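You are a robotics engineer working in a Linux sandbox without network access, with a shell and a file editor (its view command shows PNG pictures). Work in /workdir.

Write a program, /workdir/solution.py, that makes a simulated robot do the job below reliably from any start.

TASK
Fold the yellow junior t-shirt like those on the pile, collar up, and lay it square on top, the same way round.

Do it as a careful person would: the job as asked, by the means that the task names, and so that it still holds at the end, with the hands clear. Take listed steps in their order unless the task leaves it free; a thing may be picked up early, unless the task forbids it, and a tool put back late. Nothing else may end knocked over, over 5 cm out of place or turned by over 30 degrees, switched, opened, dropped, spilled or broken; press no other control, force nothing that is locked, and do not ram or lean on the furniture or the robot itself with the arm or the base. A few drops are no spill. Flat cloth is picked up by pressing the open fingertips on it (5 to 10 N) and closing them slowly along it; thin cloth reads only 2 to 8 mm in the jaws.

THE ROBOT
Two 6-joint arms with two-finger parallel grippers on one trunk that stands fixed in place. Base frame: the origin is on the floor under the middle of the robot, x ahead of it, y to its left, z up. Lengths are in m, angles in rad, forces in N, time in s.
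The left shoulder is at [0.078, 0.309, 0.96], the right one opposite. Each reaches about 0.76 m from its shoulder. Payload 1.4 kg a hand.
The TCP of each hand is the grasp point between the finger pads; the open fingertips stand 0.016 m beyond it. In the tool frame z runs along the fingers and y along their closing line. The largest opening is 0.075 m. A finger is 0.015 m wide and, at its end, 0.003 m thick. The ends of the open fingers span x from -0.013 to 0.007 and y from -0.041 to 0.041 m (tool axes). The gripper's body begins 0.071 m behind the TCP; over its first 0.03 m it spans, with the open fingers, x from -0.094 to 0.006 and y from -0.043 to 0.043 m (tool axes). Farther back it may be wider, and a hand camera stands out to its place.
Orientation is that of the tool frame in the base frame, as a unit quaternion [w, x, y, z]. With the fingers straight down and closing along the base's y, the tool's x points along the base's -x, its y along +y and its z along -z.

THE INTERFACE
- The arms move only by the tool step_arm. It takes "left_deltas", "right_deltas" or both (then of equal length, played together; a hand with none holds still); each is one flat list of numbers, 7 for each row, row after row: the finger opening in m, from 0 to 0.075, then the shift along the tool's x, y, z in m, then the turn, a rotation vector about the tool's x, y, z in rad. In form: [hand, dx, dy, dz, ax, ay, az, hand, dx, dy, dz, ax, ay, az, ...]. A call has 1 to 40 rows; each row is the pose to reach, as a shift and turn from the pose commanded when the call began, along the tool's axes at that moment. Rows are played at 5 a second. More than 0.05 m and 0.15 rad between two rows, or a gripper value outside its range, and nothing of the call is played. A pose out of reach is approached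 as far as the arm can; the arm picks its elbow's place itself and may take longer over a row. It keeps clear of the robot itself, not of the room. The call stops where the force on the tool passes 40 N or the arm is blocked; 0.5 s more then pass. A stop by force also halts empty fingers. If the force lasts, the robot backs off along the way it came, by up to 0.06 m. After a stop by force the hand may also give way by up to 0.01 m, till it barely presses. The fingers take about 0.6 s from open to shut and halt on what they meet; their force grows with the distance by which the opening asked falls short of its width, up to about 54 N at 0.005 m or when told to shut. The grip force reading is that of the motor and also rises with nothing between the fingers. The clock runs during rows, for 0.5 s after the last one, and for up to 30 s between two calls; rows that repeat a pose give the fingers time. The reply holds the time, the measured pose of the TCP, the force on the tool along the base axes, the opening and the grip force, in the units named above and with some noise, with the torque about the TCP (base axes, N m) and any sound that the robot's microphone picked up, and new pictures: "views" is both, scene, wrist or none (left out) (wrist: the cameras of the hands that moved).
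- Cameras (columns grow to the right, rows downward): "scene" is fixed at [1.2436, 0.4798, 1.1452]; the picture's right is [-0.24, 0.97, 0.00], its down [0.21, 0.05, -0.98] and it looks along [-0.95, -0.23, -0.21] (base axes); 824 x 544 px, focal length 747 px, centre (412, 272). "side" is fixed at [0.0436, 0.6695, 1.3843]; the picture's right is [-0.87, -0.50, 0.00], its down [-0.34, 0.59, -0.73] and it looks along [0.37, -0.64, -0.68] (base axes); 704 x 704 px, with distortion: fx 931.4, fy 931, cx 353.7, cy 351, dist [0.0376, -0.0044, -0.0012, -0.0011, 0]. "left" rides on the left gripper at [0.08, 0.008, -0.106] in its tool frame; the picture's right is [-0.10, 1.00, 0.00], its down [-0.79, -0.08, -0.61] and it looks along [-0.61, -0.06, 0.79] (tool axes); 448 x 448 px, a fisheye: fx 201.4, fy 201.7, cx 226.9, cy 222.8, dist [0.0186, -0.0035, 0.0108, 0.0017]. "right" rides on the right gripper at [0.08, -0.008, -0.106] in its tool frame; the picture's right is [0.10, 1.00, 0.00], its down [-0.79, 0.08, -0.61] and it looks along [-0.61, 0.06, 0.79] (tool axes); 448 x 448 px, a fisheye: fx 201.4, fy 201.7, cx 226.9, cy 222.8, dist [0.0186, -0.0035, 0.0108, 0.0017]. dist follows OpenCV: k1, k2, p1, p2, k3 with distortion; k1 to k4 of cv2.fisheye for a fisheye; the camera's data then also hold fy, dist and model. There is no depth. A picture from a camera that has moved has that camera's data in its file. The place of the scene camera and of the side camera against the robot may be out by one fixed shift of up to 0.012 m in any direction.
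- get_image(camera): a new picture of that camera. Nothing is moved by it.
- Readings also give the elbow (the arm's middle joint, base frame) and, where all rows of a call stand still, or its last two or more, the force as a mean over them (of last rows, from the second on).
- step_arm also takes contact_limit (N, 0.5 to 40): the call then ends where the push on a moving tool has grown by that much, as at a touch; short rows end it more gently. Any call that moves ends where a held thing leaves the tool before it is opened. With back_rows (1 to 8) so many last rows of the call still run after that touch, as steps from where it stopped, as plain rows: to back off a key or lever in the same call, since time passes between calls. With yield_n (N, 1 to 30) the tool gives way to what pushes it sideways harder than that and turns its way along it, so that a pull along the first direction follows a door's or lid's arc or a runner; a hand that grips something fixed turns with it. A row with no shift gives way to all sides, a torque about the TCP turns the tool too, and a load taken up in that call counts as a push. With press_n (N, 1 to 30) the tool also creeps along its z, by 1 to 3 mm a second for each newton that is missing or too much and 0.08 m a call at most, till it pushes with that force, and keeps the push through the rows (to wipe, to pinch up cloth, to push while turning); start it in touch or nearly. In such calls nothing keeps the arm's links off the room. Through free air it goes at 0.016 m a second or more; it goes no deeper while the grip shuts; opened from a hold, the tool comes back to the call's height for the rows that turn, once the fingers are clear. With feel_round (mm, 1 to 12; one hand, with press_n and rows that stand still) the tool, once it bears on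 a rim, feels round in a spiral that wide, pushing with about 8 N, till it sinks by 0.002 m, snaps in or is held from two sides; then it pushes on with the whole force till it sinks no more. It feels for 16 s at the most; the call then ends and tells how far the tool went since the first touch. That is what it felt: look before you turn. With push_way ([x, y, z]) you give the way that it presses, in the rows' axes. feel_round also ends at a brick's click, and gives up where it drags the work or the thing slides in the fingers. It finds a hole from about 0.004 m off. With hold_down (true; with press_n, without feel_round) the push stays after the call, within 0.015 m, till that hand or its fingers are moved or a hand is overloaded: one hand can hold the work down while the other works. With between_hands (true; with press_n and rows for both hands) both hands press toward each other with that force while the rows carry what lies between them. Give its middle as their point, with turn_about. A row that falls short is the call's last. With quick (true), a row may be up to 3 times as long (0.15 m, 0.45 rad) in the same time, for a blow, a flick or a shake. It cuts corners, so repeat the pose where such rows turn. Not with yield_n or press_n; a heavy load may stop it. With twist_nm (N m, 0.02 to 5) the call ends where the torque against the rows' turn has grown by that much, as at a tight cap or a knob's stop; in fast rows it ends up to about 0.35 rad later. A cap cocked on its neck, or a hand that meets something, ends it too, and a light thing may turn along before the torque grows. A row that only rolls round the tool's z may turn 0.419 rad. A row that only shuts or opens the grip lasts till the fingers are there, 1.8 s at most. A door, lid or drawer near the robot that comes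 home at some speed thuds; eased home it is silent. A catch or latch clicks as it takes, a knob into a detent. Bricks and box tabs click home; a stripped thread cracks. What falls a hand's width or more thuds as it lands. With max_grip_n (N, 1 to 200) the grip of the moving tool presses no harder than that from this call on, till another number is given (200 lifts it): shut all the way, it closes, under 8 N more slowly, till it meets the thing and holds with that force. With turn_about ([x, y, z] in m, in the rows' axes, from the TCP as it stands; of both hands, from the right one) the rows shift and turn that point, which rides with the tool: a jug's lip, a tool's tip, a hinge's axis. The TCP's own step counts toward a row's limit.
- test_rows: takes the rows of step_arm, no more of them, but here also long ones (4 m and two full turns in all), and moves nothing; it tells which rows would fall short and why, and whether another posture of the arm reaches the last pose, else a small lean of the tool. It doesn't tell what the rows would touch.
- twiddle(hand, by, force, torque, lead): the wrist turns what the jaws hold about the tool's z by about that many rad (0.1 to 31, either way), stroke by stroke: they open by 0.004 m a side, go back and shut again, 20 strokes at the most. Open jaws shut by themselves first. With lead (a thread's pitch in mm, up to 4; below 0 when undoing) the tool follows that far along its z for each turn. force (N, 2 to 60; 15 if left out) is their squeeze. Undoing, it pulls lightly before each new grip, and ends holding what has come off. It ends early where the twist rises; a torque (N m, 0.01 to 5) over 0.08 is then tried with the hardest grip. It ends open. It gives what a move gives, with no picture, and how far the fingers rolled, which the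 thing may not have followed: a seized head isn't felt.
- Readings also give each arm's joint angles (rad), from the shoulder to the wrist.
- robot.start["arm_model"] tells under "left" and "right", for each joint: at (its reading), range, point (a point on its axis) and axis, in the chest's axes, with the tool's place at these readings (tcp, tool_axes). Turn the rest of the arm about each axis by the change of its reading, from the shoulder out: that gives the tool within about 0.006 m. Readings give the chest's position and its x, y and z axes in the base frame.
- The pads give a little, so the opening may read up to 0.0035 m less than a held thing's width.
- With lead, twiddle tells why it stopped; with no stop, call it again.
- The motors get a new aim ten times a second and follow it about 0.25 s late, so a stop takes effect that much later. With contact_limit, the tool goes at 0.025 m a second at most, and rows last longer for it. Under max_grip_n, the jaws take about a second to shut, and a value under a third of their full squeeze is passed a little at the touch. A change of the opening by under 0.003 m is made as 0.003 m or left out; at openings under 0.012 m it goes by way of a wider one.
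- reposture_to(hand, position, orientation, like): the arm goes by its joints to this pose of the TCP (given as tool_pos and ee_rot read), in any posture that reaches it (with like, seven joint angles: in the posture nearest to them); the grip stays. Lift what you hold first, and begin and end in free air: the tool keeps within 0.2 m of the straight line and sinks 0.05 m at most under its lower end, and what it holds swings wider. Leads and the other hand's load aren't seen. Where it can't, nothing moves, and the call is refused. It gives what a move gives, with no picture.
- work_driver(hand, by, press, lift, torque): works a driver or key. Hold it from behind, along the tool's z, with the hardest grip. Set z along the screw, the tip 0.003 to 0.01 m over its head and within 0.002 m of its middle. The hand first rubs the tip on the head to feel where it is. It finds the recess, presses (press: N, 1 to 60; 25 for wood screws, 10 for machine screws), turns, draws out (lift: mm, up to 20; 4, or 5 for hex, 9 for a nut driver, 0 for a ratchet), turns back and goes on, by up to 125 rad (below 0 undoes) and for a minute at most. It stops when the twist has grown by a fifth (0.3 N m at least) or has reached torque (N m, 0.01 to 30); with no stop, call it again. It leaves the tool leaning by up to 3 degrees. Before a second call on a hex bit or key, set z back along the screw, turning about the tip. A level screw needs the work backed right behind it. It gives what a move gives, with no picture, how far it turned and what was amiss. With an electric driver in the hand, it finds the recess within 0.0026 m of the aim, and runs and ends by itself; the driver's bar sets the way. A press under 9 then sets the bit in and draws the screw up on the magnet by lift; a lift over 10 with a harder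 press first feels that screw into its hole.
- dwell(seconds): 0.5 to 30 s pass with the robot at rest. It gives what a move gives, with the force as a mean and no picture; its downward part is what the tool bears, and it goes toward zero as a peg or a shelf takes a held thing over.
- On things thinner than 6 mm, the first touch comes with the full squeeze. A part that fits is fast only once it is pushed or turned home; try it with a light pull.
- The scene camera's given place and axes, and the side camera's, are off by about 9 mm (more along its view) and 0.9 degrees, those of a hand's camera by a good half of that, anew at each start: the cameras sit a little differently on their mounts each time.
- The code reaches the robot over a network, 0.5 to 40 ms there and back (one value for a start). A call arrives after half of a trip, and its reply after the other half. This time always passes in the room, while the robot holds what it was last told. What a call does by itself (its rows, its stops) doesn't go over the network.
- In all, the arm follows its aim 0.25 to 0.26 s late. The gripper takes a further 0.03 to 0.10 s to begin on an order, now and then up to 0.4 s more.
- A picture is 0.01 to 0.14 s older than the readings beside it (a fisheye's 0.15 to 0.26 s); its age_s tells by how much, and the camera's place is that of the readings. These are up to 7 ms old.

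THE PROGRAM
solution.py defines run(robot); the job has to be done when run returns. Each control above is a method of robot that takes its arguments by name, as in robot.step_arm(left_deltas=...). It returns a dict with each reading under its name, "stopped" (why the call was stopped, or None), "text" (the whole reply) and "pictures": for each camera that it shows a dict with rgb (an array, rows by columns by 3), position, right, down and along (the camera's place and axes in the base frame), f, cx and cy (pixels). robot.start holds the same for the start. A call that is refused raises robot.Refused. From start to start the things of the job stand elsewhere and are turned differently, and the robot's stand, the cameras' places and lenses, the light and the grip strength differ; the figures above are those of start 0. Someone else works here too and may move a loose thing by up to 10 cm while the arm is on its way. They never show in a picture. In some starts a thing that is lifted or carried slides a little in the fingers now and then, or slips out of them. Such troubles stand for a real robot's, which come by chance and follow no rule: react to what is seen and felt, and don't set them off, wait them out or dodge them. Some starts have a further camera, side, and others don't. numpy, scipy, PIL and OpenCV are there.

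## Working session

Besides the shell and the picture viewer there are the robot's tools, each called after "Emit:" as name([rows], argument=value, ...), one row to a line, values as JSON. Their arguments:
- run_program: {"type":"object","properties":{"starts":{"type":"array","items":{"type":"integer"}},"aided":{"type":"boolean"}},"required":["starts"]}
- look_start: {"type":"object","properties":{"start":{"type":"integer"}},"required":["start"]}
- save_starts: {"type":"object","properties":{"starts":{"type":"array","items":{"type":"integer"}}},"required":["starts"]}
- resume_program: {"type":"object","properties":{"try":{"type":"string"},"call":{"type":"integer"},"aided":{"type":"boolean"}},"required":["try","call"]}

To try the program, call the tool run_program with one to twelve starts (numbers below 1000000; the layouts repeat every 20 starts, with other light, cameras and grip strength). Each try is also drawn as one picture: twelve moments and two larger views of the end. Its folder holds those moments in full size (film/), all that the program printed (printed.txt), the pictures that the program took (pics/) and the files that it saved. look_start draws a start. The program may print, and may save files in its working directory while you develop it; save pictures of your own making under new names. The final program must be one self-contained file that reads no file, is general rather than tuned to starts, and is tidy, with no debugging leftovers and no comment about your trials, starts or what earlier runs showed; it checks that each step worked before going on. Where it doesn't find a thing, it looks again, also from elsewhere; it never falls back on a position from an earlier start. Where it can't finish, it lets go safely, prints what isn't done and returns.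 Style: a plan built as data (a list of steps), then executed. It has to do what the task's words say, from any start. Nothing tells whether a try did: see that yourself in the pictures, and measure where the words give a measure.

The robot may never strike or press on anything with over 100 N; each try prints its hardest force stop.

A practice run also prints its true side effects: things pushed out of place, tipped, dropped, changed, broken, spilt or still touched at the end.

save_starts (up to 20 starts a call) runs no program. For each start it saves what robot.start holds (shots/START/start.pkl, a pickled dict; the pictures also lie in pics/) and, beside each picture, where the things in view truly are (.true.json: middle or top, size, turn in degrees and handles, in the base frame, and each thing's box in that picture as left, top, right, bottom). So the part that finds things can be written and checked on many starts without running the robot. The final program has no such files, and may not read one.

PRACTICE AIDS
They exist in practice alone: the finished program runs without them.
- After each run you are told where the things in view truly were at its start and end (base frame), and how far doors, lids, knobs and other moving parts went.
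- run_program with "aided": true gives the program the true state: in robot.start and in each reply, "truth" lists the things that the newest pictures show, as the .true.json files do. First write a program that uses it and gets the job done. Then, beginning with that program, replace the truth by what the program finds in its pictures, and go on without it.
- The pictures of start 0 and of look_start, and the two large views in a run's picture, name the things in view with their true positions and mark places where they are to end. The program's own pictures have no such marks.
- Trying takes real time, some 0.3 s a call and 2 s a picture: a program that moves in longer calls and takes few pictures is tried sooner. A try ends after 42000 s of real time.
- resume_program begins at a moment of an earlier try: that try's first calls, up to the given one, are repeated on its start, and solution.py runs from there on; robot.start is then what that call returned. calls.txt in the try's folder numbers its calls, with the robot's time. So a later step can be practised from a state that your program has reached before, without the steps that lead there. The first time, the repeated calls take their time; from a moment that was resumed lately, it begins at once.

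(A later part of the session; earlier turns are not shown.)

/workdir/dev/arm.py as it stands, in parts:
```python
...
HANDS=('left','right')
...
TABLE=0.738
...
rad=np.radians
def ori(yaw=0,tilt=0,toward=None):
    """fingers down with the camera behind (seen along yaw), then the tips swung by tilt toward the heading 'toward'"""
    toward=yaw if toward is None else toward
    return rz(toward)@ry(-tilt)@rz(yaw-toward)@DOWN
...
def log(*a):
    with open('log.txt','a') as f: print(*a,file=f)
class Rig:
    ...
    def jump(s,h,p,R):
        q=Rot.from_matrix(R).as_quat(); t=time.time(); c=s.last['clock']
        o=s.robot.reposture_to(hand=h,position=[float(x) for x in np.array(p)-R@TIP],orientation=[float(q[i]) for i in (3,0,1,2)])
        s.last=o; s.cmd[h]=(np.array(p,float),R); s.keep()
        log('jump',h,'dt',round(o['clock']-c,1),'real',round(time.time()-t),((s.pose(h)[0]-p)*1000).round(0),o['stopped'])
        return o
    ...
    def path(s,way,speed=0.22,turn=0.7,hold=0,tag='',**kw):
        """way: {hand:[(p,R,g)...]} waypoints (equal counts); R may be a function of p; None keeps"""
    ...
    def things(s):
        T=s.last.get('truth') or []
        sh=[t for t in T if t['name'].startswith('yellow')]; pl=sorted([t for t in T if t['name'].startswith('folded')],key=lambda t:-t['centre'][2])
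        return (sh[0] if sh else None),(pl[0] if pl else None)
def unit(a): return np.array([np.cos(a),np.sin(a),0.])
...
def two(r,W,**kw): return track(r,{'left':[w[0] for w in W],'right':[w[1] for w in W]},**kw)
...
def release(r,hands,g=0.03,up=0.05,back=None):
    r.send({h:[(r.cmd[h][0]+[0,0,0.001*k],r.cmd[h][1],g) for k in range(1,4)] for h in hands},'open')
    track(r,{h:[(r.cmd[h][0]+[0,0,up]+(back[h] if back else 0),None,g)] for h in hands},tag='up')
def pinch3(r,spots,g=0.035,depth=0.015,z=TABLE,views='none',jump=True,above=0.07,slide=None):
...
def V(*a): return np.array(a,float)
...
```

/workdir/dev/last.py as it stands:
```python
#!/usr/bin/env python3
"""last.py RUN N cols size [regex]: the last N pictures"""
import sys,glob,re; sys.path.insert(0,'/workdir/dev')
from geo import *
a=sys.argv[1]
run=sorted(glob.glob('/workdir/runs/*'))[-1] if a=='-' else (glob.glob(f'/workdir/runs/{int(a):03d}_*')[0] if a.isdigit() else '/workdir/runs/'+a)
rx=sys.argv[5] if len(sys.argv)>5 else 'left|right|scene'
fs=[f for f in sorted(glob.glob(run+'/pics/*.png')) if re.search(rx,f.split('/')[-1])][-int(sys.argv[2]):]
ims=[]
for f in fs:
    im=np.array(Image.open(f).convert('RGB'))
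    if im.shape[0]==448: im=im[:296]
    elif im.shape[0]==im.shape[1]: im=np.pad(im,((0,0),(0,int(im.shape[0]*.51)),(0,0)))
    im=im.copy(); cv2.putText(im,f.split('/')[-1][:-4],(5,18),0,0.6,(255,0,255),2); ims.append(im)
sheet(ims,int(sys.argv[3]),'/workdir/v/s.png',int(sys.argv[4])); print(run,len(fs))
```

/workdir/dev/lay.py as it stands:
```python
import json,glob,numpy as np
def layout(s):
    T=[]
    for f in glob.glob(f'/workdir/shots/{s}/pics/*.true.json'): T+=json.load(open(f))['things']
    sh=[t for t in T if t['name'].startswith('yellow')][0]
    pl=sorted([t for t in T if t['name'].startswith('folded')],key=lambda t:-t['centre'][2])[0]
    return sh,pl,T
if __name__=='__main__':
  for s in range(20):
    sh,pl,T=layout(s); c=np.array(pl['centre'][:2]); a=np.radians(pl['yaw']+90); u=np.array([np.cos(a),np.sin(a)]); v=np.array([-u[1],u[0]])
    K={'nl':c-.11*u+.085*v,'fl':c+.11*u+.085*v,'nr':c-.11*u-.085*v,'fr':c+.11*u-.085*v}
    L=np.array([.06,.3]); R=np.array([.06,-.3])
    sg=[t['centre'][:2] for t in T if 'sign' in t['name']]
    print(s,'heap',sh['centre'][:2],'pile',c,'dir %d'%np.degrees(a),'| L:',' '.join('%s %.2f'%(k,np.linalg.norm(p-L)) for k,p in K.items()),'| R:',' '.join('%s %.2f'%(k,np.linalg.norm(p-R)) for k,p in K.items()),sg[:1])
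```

```bash
cd /workdir; python - <<'EOF'
s=open('dev/lay.py').read()
s=s.replace("key=lambda t:-t['centre'][2])[0]","key=lambda t:-t['centre'][2]); pl=pl[0] if pl else None")
s=s.replace("    sh,pl,T=layout(s); c=","    sh,pl,T=layout(s)\n    if pl is None: print(s,'heap',sh['centre'],'no pile in view'); continue\n    c=")
open('dev/lay.py','w').write(s)
EOF
python dev/lay.py
```

```text
0 heap [0.365, 0.343] pile [0.538 0.168] dir 55 | L: nl 0.39 fl 0.47 nr 0.56 fr 0.62 | R: nl 0.55 fl 0.77 nr 0.59 fr 0.80 []
1 heap [0.387, -0.19] pile [ 0.47  -0.466] dir 7 | L: nl 0.75 fl 0.84 nr 0.92 fr 0.99 | R: nl 0.31 fl 0.51 nr 0.41 fr 0.58 []
2 heap [0.389, 0.029] pile [ 0.436 -0.319] dir -24 | L: nl 0.59 fl 0.78 nr 0.70 fr 0.86 | R: nl 0.33 fl 0.51 nr 0.25 fr 0.46 []
3 heap [0.59, -0.16] pile [ 0.514 -0.533] dir -12 | L: nl 0.81 fl 0.97 nr 0.95 fr 1.09 | R: nl 0.39 fl 0.60 nr 0.44 fr 0.64 []
4 heap [0.45, 0.074, 0.77] no pile in view
5 heap [0.426, -0.106] pile [ 0.467 -0.351] dir 12 | L: nl 0.65 fl 0.74 nr 0.82 fr 0.89 | R: nl 0.28 fl 0.50 nr 0.35 fr 0.54 []
6 heap [0.441, 0.092, 0.77] no pile in view
7 heap [0.558, 0.028] pile [ 0.557 -0.33 ] dir -13 | L: nl 0.66 fl 0.85 nr 0.78 fr 0.94 | R: nl 0.42 fl 0.62 nr 0.38 fr 0.60 []
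8 heap [0.572, -0.162] pile [ 0.553 -0.465] dir -25 | L: nl 0.77 fl 0.97 nr 0.87 fr 1.05 | R: nl 0.43 fl 0.64 nr 0.41 fr 0.63 []
9 heap [0.399, -0.022] pile [ 0.393 -0.268] dir 13 | L: nl 0.55 fl 0.62 nr 0.72 fr 0.78 | R: nl 0.23 fl 0.44 nr 0.26 fr 0.46 []
10 heap [0.37, -0.038] pile [ 0.43  -0.311] dir -2 | L: nl 0.58 fl 0.72 nr 0.74 fr 0.85 | R: nl 0.27 fl 0.49 nr 0.27 fr 0.49 []
11 heap [0.518, -0.159] pile [ 0.543 -0.444] dir 31 | L: nl 0.81 fl 0.81 nr 0.97 fr 0.98 | R: nl 0.37 fl 0.53 nr 0.51 fr 0.64 []
12 heap [0.428, -0.197] pile [ 0.477 -0.478] dir 4 | L: nl 0.76 fl 0.86 nr 0.93 fr 1.01 | R: nl 0.32 fl 0.53 nr 0.41 fr 0.59 []
13 heap [0.534, 0.145] pile [ 0.504 -0.154] dir -14 | L: nl 0.50 fl 0.70 nr 0.60 fr 0.77 | R: nl 0.44 fl 0.61 nr 0.33 fr 0.53 []
14 heap [0.286, -0.206] pile [ 0.291 -0.421] dir 13 | L: nl 0.67 fl 0.69 nr 0.84 fr 0.86 | R: nl 0.12 fl 0.32 nr 0.27 fr 0.40 []
15 heap [0.314, -0.119] pile [ 0.392 -0.386] dir 32 | L: nl 0.70 fl 0.67 nr 0.86 fr 0.84 | R: nl 0.21 fl 0.38 nr 0.36 fr 0.48 []
16 heap [0.409, -0.032] pile [ 0.485 -0.338] dir -4 | L: nl 0.63 fl 0.78 nr 0.78 fr 0.90 | R: nl 0.33 fl 0.54 nr 0.33 fr 0.54 []
17 heap [0.344, -0.024] pile [ 0.467 -0.224] dir 14 | L: nl 0.55 fl 0.64 nr 0.71 fr 0.79 | R: nl 0.31 fl 0.53 nr 0.32 fr 0.54 []
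18 heap [0.371, 0.094] pile [ 0.639 -0.129] dir 71 | L: nl 0.69 fl 0.61 nr 0.84 fr 0.78 | R: nl 0.47 fl 0.61 nr 0.62 fr 0.74 []
19 heap [0.517, -0.099] pile [ 0.451 -0.468] dir -28 | L: nl 0.72 fl 0.91 nr 0.83 fr 1.00 | R: nl 0.34 fl 0.55 nr 0.32 fr 0.54 []
```

```bash
cd /workdir
cat > solution.py <<'EOF'
import sys; sys.path.insert(0,'/workdir/dev')
from arm import *
def run(robot):
    r=Rig(robot)
    w=0.088
    def both(x,y,z,ang,g=0,tl=12,tr=22,w=w):
        d=unit(rad(ang))*w; c=V(x,y,z)
        return (c+d,ori(rad(ang),-rad(tl)),g),(c-d,ori(rad(ang),rad(tr)),g)
    l,rr=both(.43,.07,TABLE,0,tl=5)
    r.jump('left',V(.5,.25,.9),ori(0))
    o=pinch3(r,{'right':rr[:2],'left':l[:2]},g=0.04,views='wrist',depth=0.012)
    if o<0.001: return
    two(r,[both(.43,.07,.8,0,tl=5),both(.42,.05,.9,30),both(.38,.0,1.0,90,tl=22)],views='scene',hold=2,speed=0.15)
    two(r,[both(.30,.0,1.0,90,tl=22),both(.33,0,.955,90,tl=22),both(.50,0,.79,90,tl=22),both(.54,0,.77,90,tl=22)],views='scene',speed=0.15)
    release(r,HANDS)
    two(r,[((V(.42,.14,.95),ori(0),0.03),(V(.42,-.12,.95),ori(0),0.03))],views='both')
    log(r.things()[0])
EOF
```

```text
(no output)
```

Emit:
resume_program(try="022_start16", call=56, aided=true)

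```text
start 16: the program crashed; ended at 130 s after 3 calls; force stops 0; side effects: none; picture: runs/025_start16/film.png
truly, at the start (base frame, m): yellow junior t-shirt middle [0.409, -0.032, 0.77], its own corners (two of the hem, then the upper outer ends) [[0.375, -0.045, 0.742], [0.421, -0.053, 0.742], [0.47, -0.1, 0.741], [0.378, 0.058, 0.741]], the middle of its top edge [0.466, 0.0, 0.741], 21% lying open; folded yellow t-shirt middle [0.485, -0.338, 0.792], turned -94.0 degrees; folded yellow t-shirt middle [0.484, -0.34, 0.771], turned -92.0 degrees; folded yellow t-shirt middle [0.49, -0.347, 0.75], turned -95.0 degrees
truly, at the end (base frame, m): yellow junior t-shirt middle [0.436, 0.099, 0.748], its own corners (two of the hem, then the upper outer ends) [[0.36, -0.108, 0.749], [0.506, -0.132, 0.742], [0.485, 0.172, 0.748], [0.406, 0.209, 0.75]], the middle of its top edge [0.435, 0.291, 0.742], 67% lying open; folded yellow t-shirt middle [0.484, -0.34, 0.771], turned -92.0 degrees; folded yellow t-shirt middle [0.485, -0.338, 0.792], turned -94.0 degrees; folded yellow t-shirt middle [0.49, -0.347, 0.75], turned -95.0 degrees
Traceback (most recent call last):
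  File "solution.py", line 11, in run
    o=pinch3(r,{'right':rr[:2],'left':l[:2]},g=0.04,views='wrist',depth=0.012)
  File "/workdir/dev/arm.py", line 234, in pinch3
    if jump: r.jump(h,c+[0,0,above],R)
             ~~~~~~^^^^^^^^^^^^^^^^^^^
  File "/workdir/dev/arm.py", line 85, in jump
    o=s.robot.reposture_to(hand=h,position=[float(x) for x in np.array(p)-R@TIP],orientation=[float(q[i]) for i in (3,0,1,2)])
Refused: it found no way there; nothing moved
```

```bash
cd /workdir; cat runs/025_start16/log.txt | cut -c1-420 | tail -n 32; rm v/s.png; python dev/last.py 25 9 3 560; tail -1 runs/025_start16/calls.txt
```

```text
restored 0.0004741657386773975 /workdir/runs/022_start16/state.pkl
jump left dt 1.2 real 1 [-3. -0.  5.] None
jump right dt 1.0 real 1 [-1.  5.  6.] None
/workdir/runs/025_start16 3
58 130.0 s reposture_to
```

View /workdir/v/s.png

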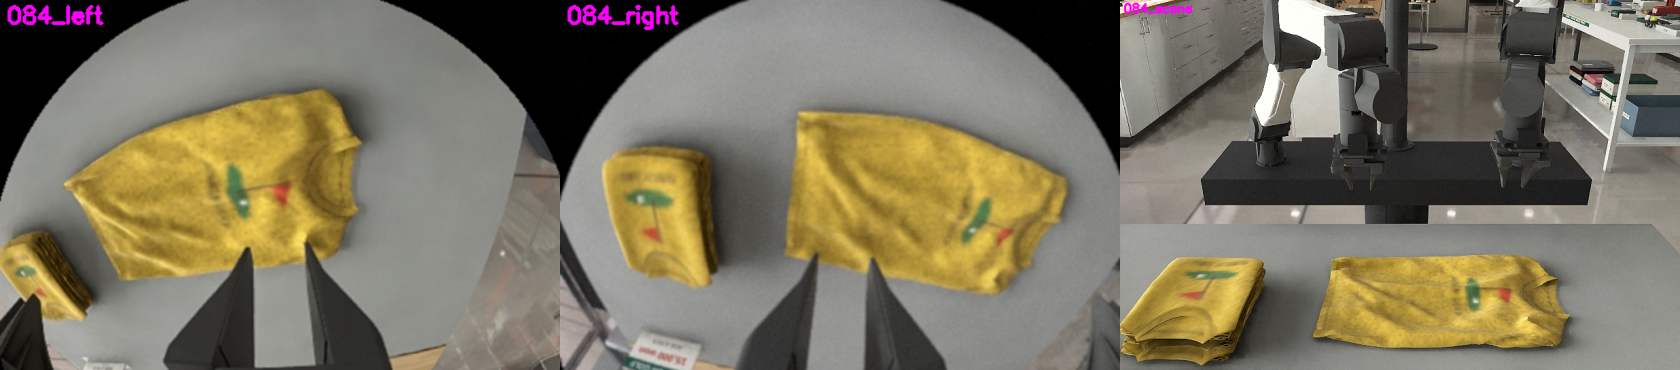

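```bash
cd /workdir; ls; cat dev/arm.py; cat solution.py
```

```text
dev
pics
runs
shots
solution.py
start0
v
import time, numpy as np
from scipy.spatial.transform import Rotation as Rot, Slerp
DOWN=np.diag([-1.,1,-1])
BASE={'left':np.array([0.06,0.3,0.96]),'right':np.array([0.06,-0.3,0.96])}
HANDS=('left','right')
TIP=np.array([-0.003,0,0.016])
L1,L2,BEND,L3,TCP=0.264,0.2522,0.24,0.0739,np.array([0.0437,0,0.1665])+TIP
TABLE=0.738
def quat_R(q): return Rot.from_quat([q[1],q[2],q[3],q[0]]).as_matrix()
def rz(a): c,s=np.cos(a),np.sin(a); return np.array([[c,-s,0],[s,c,0],[0,0,1.]])
def ry(a): c,s=np.cos(a),np.sin(a); return np.array([[c,0,s],[0,1.,0],[-s,0,c]])
def rx(a): c,s=np.cos(a),np.sin(a); return np.array([[1.,0,0],[0,c,-s],[0,s,c]])
rad=np.radians
def ori(yaw=0,tilt=0,toward=None):
    """fingers down with the camera behind (seen along yaw), then the tips swung by tilt toward the heading 'toward'"""
    toward=yaw if toward is None else toward
    return rz(toward)@ry(-tilt)@rz(yaw-toward)@DOWN
def ik(hand,p,R):
    """joints (heading, shoulder, elbow, pitch, yaw, roll) and margin; vectorised"""
    p=np.asarray(p,float); R=np.asarray(R)
    W=p-R@TCP-BASE[hand]
    hd=np.arctan2(W[...,1],W[...,0]); c,s=np.cos(hd),np.sin(hd)
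    z=R[...,2]
    zr=z[...,0]*c+z[...,1]*s; zl=-z[...,0]*s+z[...,1]*c
    pitch=np.arctan2(zr,z[...,2])%(2*np.pi); yaw=np.arcsin(np.clip(zl,-1,1))
    ax=np.stack([np.cos(pitch)*c,np.cos(pitch)*s,-np.sin(pitch)],-1)
    roll=np.arctan2(-(R[...,1]*ax).sum(-1),(R[...,0]*ax).sum(-1))
    r=np.hypot(W[...,0],W[...,1])-0.02-L3*np.sin(pitch); h=W[...,2]-L3*np.cos(pitch)
    d=np.hypot(r,h)
    e=np.arccos(np.clip((d*d-L1*L1-L2*L2)/(2*L1*L2),-1,1))
    q2=np.arctan2(r,h)-np.arctan2(L2*np.sin(e),L1+L2*np.cos(e)); q4=e+BEND; q5=pitch-q2-q4
    q=np.stack([hd,q2,q4,q5,yaw,roll],-1)
    m=np.minimum.reduce([(L1+L2-d)*8,2.059-q2,q2+1.5,3.054-q4,1.536-abs(q5),1.536-abs(yaw),2.059-abs(roll),2.5-abs(hd)])
    return q,m
def fk(hand,q):
    hd,q2,q4,q5,yaw,roll=q
    R=rz(hd); p=BASE[hand]+R@[0.02,0,0]
    R=R@ry(q2); p=p+R@[0,0,L1]
    p=p+R@ry(q4-BEND)@[0,0,L2]; R=R@ry(q4+q5); p=p+R@[0,0,L3]
    R=R@rx(-yaw)@rz(roll)
    return p+R@TCP,R
def heading(hand,p): return np.arctan2(p[1]-BASE[hand][1],p[0]-BASE[hand][0])
def lean(hand,p,yaw,least=0,margin=0.08):
    """least outward tilt that reaches p"""
    hd=heading(hand,p)
    T=np.arange(least,rad(110),rad(1.5))
    Rs=np.array([ori(yaw,t,hd) for t in T]); m=ik(hand,np.array(p),Rs)[1]
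    k=np.argmax(m>margin) if (m>margin).any() else np.argmax(m)
    return Rs[k]
def grip_ori(hand,p,yaw,side=True,margin=0.12,zs=(-0.025,0.05)):
    """orientation near 'fingers down' with yaw, leaning about the closing line first"""
    C=[(abs(a)+2.5*abs(b),rz(yaw)@ry(-a)@rx(b)@DOWN) for a in rad(np.arange(-50,39,2.)) for b in rad(np.arange(-40,41,4.) if side else [0])]
    Rs=np.array([c[1] for c in C]); cost=np.array([c[0] for c in C])
    m=np.minimum.reduce([ik(hand,np.array([p[0],p[1],p[2]+dz]),Rs)[1] for dz in zs])
    k=np.argmin(cost+20*np.maximum(0,margin-m)); log('   grip_ori',hand,np.round(p,3),'cost %.2f margin %.2f'%(cost[k],m[k]))
    return Rs[k]
def log(*a):
    with open('log.txt','a') as f: print(*a,file=f)
class Rig:
    def __init__(s,robot,verbose=True):
        s.robot=robot; s.verbose=verbose; s.last=robot.start; s.n=0; s.tr=None
        s.cmd={h:s.pose(h) for h in HANDS}
        s.g={h:(robot.start[h+'_opening'] if robot.start[h+'_finger_force']<5 else 0.0) for h in HANDS}
        s.restore()
    def pose(s,h):
        R=quat_R(s.last[h+'_ee_rot']); return np.array(s.last[h+'_tool_pos'])+R@TIP,R
    def keep(s):
        import pickle
        with open('state.pkl','ab') as f: pickle.dump((s.last['clock'],s.pose('left')[0],s.pose('right')[0],s.cmd,s.g),f)
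    def restore(s):
        import pickle,glob
        if s.last.get('clock',0)==0: return
        best=(1e9,)
        for fn in glob.glob('/workdir/runs/*/state.pkl'):
            with open(fn,'rb') as f:
                while 1:
                    try: e=pickle.load(f)
                    except EOFError: break
                    d=abs(e[0]-s.last['clock'])*0.002+np.linalg.norm(e[1]-s.pose('left')[0])+np.linalg.norm(e[2]-s.pose('right')[0])
                    if d<best[0]: best=(d,e,fn)
        if best[0]<0.012: s.cmd,s.g=best[1][3],best[1][4]; log('restored',best[0],best[2])
        else: log('NOT restored',best[0])
    def jump(s,h,p,R):
        q=Rot.from_matrix(R).as_quat(); t=time.time(); c=s.last['clock']
        o=s.robot.reposture_to(hand=h,position=[float(x) for x in np.array(p)-R@TIP],orientation=[float(q[i]) for i in (3,0,1,2)])
        s.last=o; s.cmd[h]=(np.array(p,float),R); s.keep()
        log('jump',h,'dt',round(o['clock']-c,1),'real',round(time.time()-t),((s.pose(h)[0]-p)*1000).round(0),o['stopped'])
        return o
    def pinch(s,spots,g=0.04,depth=0.02,views='wrist',z=TABLE,above=0.05):
        s.path({h:[([*p[:2],z+above],R,g)] for h,(p,R) in spots.items()},tag='hover')
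        s.path({h:[([*p[:2],z+0.015],R,g),([*p[:2],z-depth],R,g)] for h,(p,R) in spots.items()},speed=0.1,tag='press',views=views)
        n=4
        s.send({h:[(np.array([*p[:2],z-depth+0.001*k]),R,max(0,g*(1-k/n))) for k in range(1,n+3)] for h,(p,R) in spots.items()},'close',views=views)
    def send(s,rows,tag='',**kw):
        """rows: {hand:[(p,R,g)]}"""
        a={}
        for h,rs in rows.items():
            p0,R0=s.cmd[h]; flat=[]
            for p,R,g in rs: flat+=[g,*(R0.T@(p-R@TIP-p0+R0@TIP)),*Rot.from_matrix(R0.T@R).as_rotvec()]
            a[h+'_deltas']=[float(x) for x in flat]
        t=time.time(); o=s.robot.step_arm(**a,**kw); s.last=o; s.n+=1
        for h,rs in rows.items():
            s.cmd[h]=(np.array(rs[-1][0]),rs[-1][1]); s.g[h]=rs[-1][2]
            if o['stopped'] or (h+' hand out of reach') in o['text'] or 'press_n' in kw: s.cmd[h]=s.pose(h)
        s.keep()
        if s.verbose:
            log(f"[{s.n}] {tag} t={o['clock']} real={time.time()-t:.0f} rows={len(rs)} stop={o['stopped']}")
            for h,rs in rows.items():
                p,R=s.pose(h)
                log('    ',h,p.round(3),'err',((p-rs[-1][0])*1000).round(0),'rot %.1f'%np.degrees(Rot.from_matrix(R.T@rs[-1][1]).magnitude()),'F',o.get(h+'_mean force',o[h+'_force']),'open',o[h+'_opening'],o[h+'_finger_force'])
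            for l in o['text'].split('\n'):
                if not any(k in l for k in ('_tool_pos','_ee_rot','_force','_torque','_opening','_joint angles','_elbow','chest ','clock:','joints allow','_mean force')): log('     !',l)
            s.truth()
        return o
    def truth(s):
        for t in s.last.get('truth') or []:
            if t['name'].startswith('yellow') and s.tr!=t:
                s.tr=t; log('      T own',t['own_corners'],'neck',t['neck'],'open',t['lies_open'],'top',t['top_z']); return t
    def path(s,way,speed=0.22,turn=0.7,hold=0,tag='',**kw):
        """way: {hand:[(p,R,g)...]} waypoints (equal counts); R may be a function of p; None keeps"""
        cur={h:(*s.cmd[h],s.g[h]) for h in way}; rows={h:[] for h in way}
        for i in range(len(next(iter(way.values())))):
            nxt={}; n=1
            for h in way:
                p,R,g=way[h][i]; p0,R0,g0=cur[h]
                p=p0 if p is None else np.array(p,float); R=R0 if R is None else R; g=g0 if g is None else g
                nxt[h]=(p,R,g)
                n=max(n,np.linalg.norm(p-p0)/(speed/5),Rot.from_matrix(R0.T@R).magnitude()/(turn/5))
            n=int(np.ceil(n-1e-6))
            for h in way:
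                (p0,R0,g0),(p,R,g)=cur[h],nxt[h]; rv=Rot.from_matrix(R0.T@R).as_rotvec()
                for k in range(1,n+1): rows[h].append((p0+(p-p0)*k/n,R0@Rot.from_rotvec(rv*k/n).as_matrix(),g))
            cur=nxt
        for h in way: rows[h]+=[rows[h][-1]]*hold
        N=len(next(iter(rows.values()))); views=kw.pop('views','none')
        for a in range(0,N,40):
            o=s.send({h:r[a:a+40] for h,r in rows.items()},tag,views=views if a+40>=N else 'none',**kw)
        return o
    def go(s,h,p=None,R=None,g=None,**kw): return s.path({h:[(p,R,g)]},**kw)
    def go2(s,l,r,**kw): return s.path({'left':[l],'right':[r]},**kw)
    def shot(s,*cams):
        out=[]
        for c in cams:
            try: o=s.robot.get_image(camera=c); out.append(o['pictures'][c])
            except s.robot.Refused as e: print('refused',e)
        return out
    def things(s):
        T=s.last.get('truth') or []
        sh=[t for t in T if t['name'].startswith('yellow')]; pl=sorted([t for t in T if t['name'].startswith('folded')],key=lambda t:-t['centre'][2])
        return (sh[0] if sh else None),(pl[0] if pl else None)
def unit(a): return np.array([np.cos(a),np.sin(a),0.])
def edge_pinch(r,spots,g=0.045,inset=0.02,depth=0.02,z=TABLE,views='wrist',jump=True):
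    """spots {hand:(edge point, outward angle, yaw)}; the inner finger stays 'inset' inside the edge"""
    S={}
    for h,(p,out,yaw) in spots.items():
        n=unit(out); p=np.array([p[0],p[1],z]); inner=p-n*inset; c=inner+n*g/2
        S[h]=(c,inner,grip_ori(h,c,yaw))
    for h,(c,i,R) in S.items():
        if jump: r.jump(h,c+[0,0,0.09],R)
    r.path({h:[(c+[0,0,0.025],R,g)] for h,(c,i,R) in S.items()},tag='hover',hold=1)
    off={h:(r.pose(h)[0]-r.cmd[h][0])*[1,1,0] for h in S}
    r.path({h:[(c-off[h]+[0,0,-depth],R,g)] for h,(c,i,R) in S.items()},speed=0.1,tag='press',views=views)
    n=5
    r.send({h:[(c-off[h]+(i-c)*min(1,k/n)+[0,0,-depth+0.001*k],R,max(0,g*(1-k/n))) for k in range(1,n+3)] for h,(c,i,R) in S.items()},'close',views=views)
def hang_ori(h,p,yaw,least=0): return lean(h,np.array(p,float),yaw,least,0.15)
PROBES=np.array([[0.083,0,-0.122],[0,0,0],[-0.04,0.065,-0.1],[-0.04,-0.065,-0.1],[-0.09,0,-0.1]])
def room(hand,p,R):
    m=ik(hand,p,R)[1]
    pts=p[...,None,:]+np.einsum('...ij,kj->...ki',R,PROBES)
    c=np.maximum(pts[...,0]-0.185,np.maximum(abs(pts[...,1])-0.53,pts[...,2]-1.3)).min(-1)
    return np.minimum(m,c*8)
TILTS=rad(np.arange(-45,111,1.))
def feasible(hand,P,R,margin=0.1):
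    """lean each orientation about the arm's tangent as little as needed"""
    d=P-BASE[hand]; hd=np.arctan2(d[:,1],d[:,0]); ax=np.stack([np.sin(hd),-np.cos(hd),0*hd],-1)
    L=Rot.from_rotvec((ax[:,None]*TILTS[None,:,None]).reshape(-1,3)).as_matrix().reshape(len(P),len(TILTS),3,3)@R[:,None]
    PP=np.broadcast_to(P[:,None],L.shape[:2]+(3,))
    roll=ik(hand,PP,L)[0][...,5]; ex=np.clip(roll,-1.93,1.93)-roll
    L=L@Rot.from_rotvec(np.outer(ex.ravel(),[0,0,1])).as_matrix().reshape(L.shape)
    m=room(hand,PP,L); k=np.argmin(abs(TILTS)[None]+30*np.maximum(0,margin-m),1); i=np.arange(len(P))
    return L[i,k],m[i,k]
def track(r,way,speed=0.2,turn=0.65,hold=0,tag='',**kw):
    cur={h:(*r.cmd[h],r.g[h]) for h in way}; S={h:[cur[h]] for h in way}
    for i in range(len(next(iter(way.values())))):
        nxt={}; n=1
        for h in way:
            p,R,g=way[h][i]; p0,R0,g0=cur[h]
            nxt[h]=(p0 if p is None else np.array(p,float),R0 if R is None else R,g0 if g is None else g)
            n=max(n,np.linalg.norm(nxt[h][0]-p0)/0.01,Rot.from_matrix(R0.T@nxt[h][1]).magnitude()/0.05)
        n=int(np.ceil(n))
        for h in way:
            (p0,R0,g0),(p,R,g)=cur[h],nxt[h]; rv=Rot.from_matrix(R0.T@R).as_rotvec()
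            for k in range(1,n+1): S[h].append((p0+(p-p0)*k/n,R0@Rot.from_rotvec(rv*k/n).as_matrix(),g))
        cur=nxt
    cost=0; T={}
    for h in way:
        P=np.array([s[0] for s in S[h]]); R,m=feasible(h,P,np.array([s[1] for s in S[h]])); R[0]=r.cmd[h][1]
        if m[1:].min()<0.03: log('   LOW MARGIN',h,m.min(),P[m.argmin()])
        Q=Rot.from_matrix(R); T[h]=(P,Q,[s[2] for s in S[h]])
        cost=np.maximum(cost,np.maximum(np.linalg.norm(np.diff(P-R@TIP,axis=0),axis=1)/(speed/5),(Q[:-1].inv()*Q[1:]).magnitude()/(turn/5)))
    c=np.r_[0,np.cumsum(cost+1e-6)]; n=int(np.ceil(c[-1])); u=np.interp(np.arange(1,n+1)/n*c[-1],c,np.arange(len(c))).clip(0,len(c)-1)
    rows={}
    for h,(P,Q,G) in T.items():
        Rs=Slerp(np.arange(len(P)),Q)(u).as_matrix(); Ps=np.stack([np.interp(u,np.arange(len(P)),P[:,k]) for k in range(3)],-1)
        rows[h]=[(p,R,G[int(np.ceil(x-1e-6))]) for p,R,x in zip(Ps,Rs,u)]; rows[h]+=[rows[h][-1]]*hold
    views=kw.pop('views','none'); N=n+hold
    for a in range(0,N,40):
        o=r.send({h:x[a:a+40] for h,x in rows.items()},tag,views=views if a+40>=N else 'none',**kw)
        if 'out of reach' in o['text']: raise RuntimeError('fell short')
    return o
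def two(r,W,**kw): return track(r,{'left':[w[0] for w in W],'right':[w[1] for w in W]},**kw)
def grip_ori(hand,p,yaw,side=True,margin=0.12,zs=(-0.025,0.05)):
    C=[(abs(a)+2.5*abs(b),rz(yaw)@ry(-a)@rx(b)@DOWN) for a in rad(np.arange(-50,39,2.)) for b in rad(np.arange(-40,41,4.) if side else [0])]
    Rs=np.array([c[1] for c in C]); cost=np.array([c[0] for c in C])
    m=np.minimum.reduce([room(hand,np.tile([p[0],p[1],p[2]+dz],(len(Rs),1)),Rs) for dz in zs])
    k=np.argmin(cost+20*np.maximum(0,margin-m)); log('   grip_ori',hand,np.round(p,3),'cost %.2f margin %.2f'%(cost[k],m[k]))
    return Rs[k]
def pinch2(r,spots,g=0.04,depth=0.018,z=TABLE,views='wrist',jump=True,n=4,above=0.07):
    """spots {hand:(centre, R)}; symmetric"""
    S={h:(np.array([p[0],p[1],z]),R) for h,(p,R) in spots.items()}
    for h,(c,R) in S.items():
        if jump: r.jump(h,c+[0,0,above],R)
    r.path({h:[(c+[0,0,0.025],R,g)] for h,(c,R) in S.items()},tag='hover',hold=1)
    off={h:(r.pose(h)[0]-r.cmd[h][0])*[1,1,1] for h in S}
    r.path({h:[(c-off[h]+[0,0,-depth],R,g)] for h,(c,R) in S.items()},speed=0.1,tag='press',views=views)
    r.send({h:[(c-off[h]+[0,0,-depth+0.001*k],R,max(0,g*(1-k/n))) for k in range(1,n+3)] for h,(c,R) in S.items()},'close',views=views)
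    return {h:r.last[h+'_opening'] for h in S}
def release(r,hands,g=0.03,up=0.05,back=None):
    r.send({h:[(r.cmd[h][0]+[0,0,0.001*k],r.cmd[h][1],g) for k in range(1,4)] for h in hands},'open')
    track(r,{h:[(r.cmd[h][0]+[0,0,up]+(back[h] if back else 0),None,g)] for h in hands},tag='up')
def pinch3(r,spots,g=0.035,depth=0.015,z=TABLE,views='none',jump=True,above=0.07,slide=None):
    S={h:(np.array([p[0],p[1],z]),R) for h,(p,R) in spots.items()}
    for h,(c,R) in S.items():
        if jump: r.jump(h,c+[0,0,above],R)
    r.path({h:[(c+[0,0,0.025],R,g)] for h,(c,R) in S.items()},tag='hover',hold=1)
    off={h:(r.pose(h)[0]-r.cmd[h][0])*[1,1,1] for h in S}
    r.path({h:[(c-off[h]+[0,0,-depth],R,g)] for h,(c,R) in S.items()},speed=0.06,tag='press',views=views)
    r.send({h:[(r.cmd[h][0]+[0,0,0.001*k]+(np.array(slide[h])*min(1,k/4) if slide else 0),R,0) for k in range(1,7)] for h,(c,R) in S.items()},'close',views=views,max_grip_n=40)
    return min(r.last[h+'_opening'] for h in S)
def V(*a): return np.array(a,float)
def gori(h,p,yaw): return grip_ori(h,V(p[0],p[1],TABLE),yaw)
def jumpto(r,h,p,R): 
    R,m=feasible(h,np.array([p],float),R[None]); return r.jump(h,np.array(p,float),R[0])
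import sys; sys.path.insert(0,'/workdir/dev')
from arm import *
def run(robot):
    r=Rig(robot)
    w=0.088
    def both(x,y,z,ang,g=0,tl=12,tr=22,w=w):
        d=unit(rad(ang))*w; c=V(x,y,z)
        return (c+d,ori(rad(ang),-rad(tl)),g),(c-d,ori(rad(ang),rad(tr)),g)
    l,rr=both(.43,.07,TABLE,0,tl=5)
    r.jump('left',V(.5,.25,.9),ori(0))
    o=pinch3(r,{'right':rr[:2],'left':l[:2]},g=0.04,views='wrist',depth=0.012)
    if o<0.001: return
    two(r,[both(.43,.07,.8,0,tl=5),both(.42,.05,.9,30),both(.38,.0,1.0,90,tl=22)],views='scene',hold=2,speed=0.15)
    two(r,[both(.30,.0,1.0,90,tl=22),both(.33,0,.955,90,tl=22),both(.50,0,.79,90,tl=22),both(.54,0,.77,90,tl=22)],views='scene',speed=0.15)
    release(r,HANDS)
    two(r,[((V(.42,.14,.95),ori(0),0.03),(V(.42,-.12,.95),ori(0),0.03))],views='both')
    log(r.things()[0])
```

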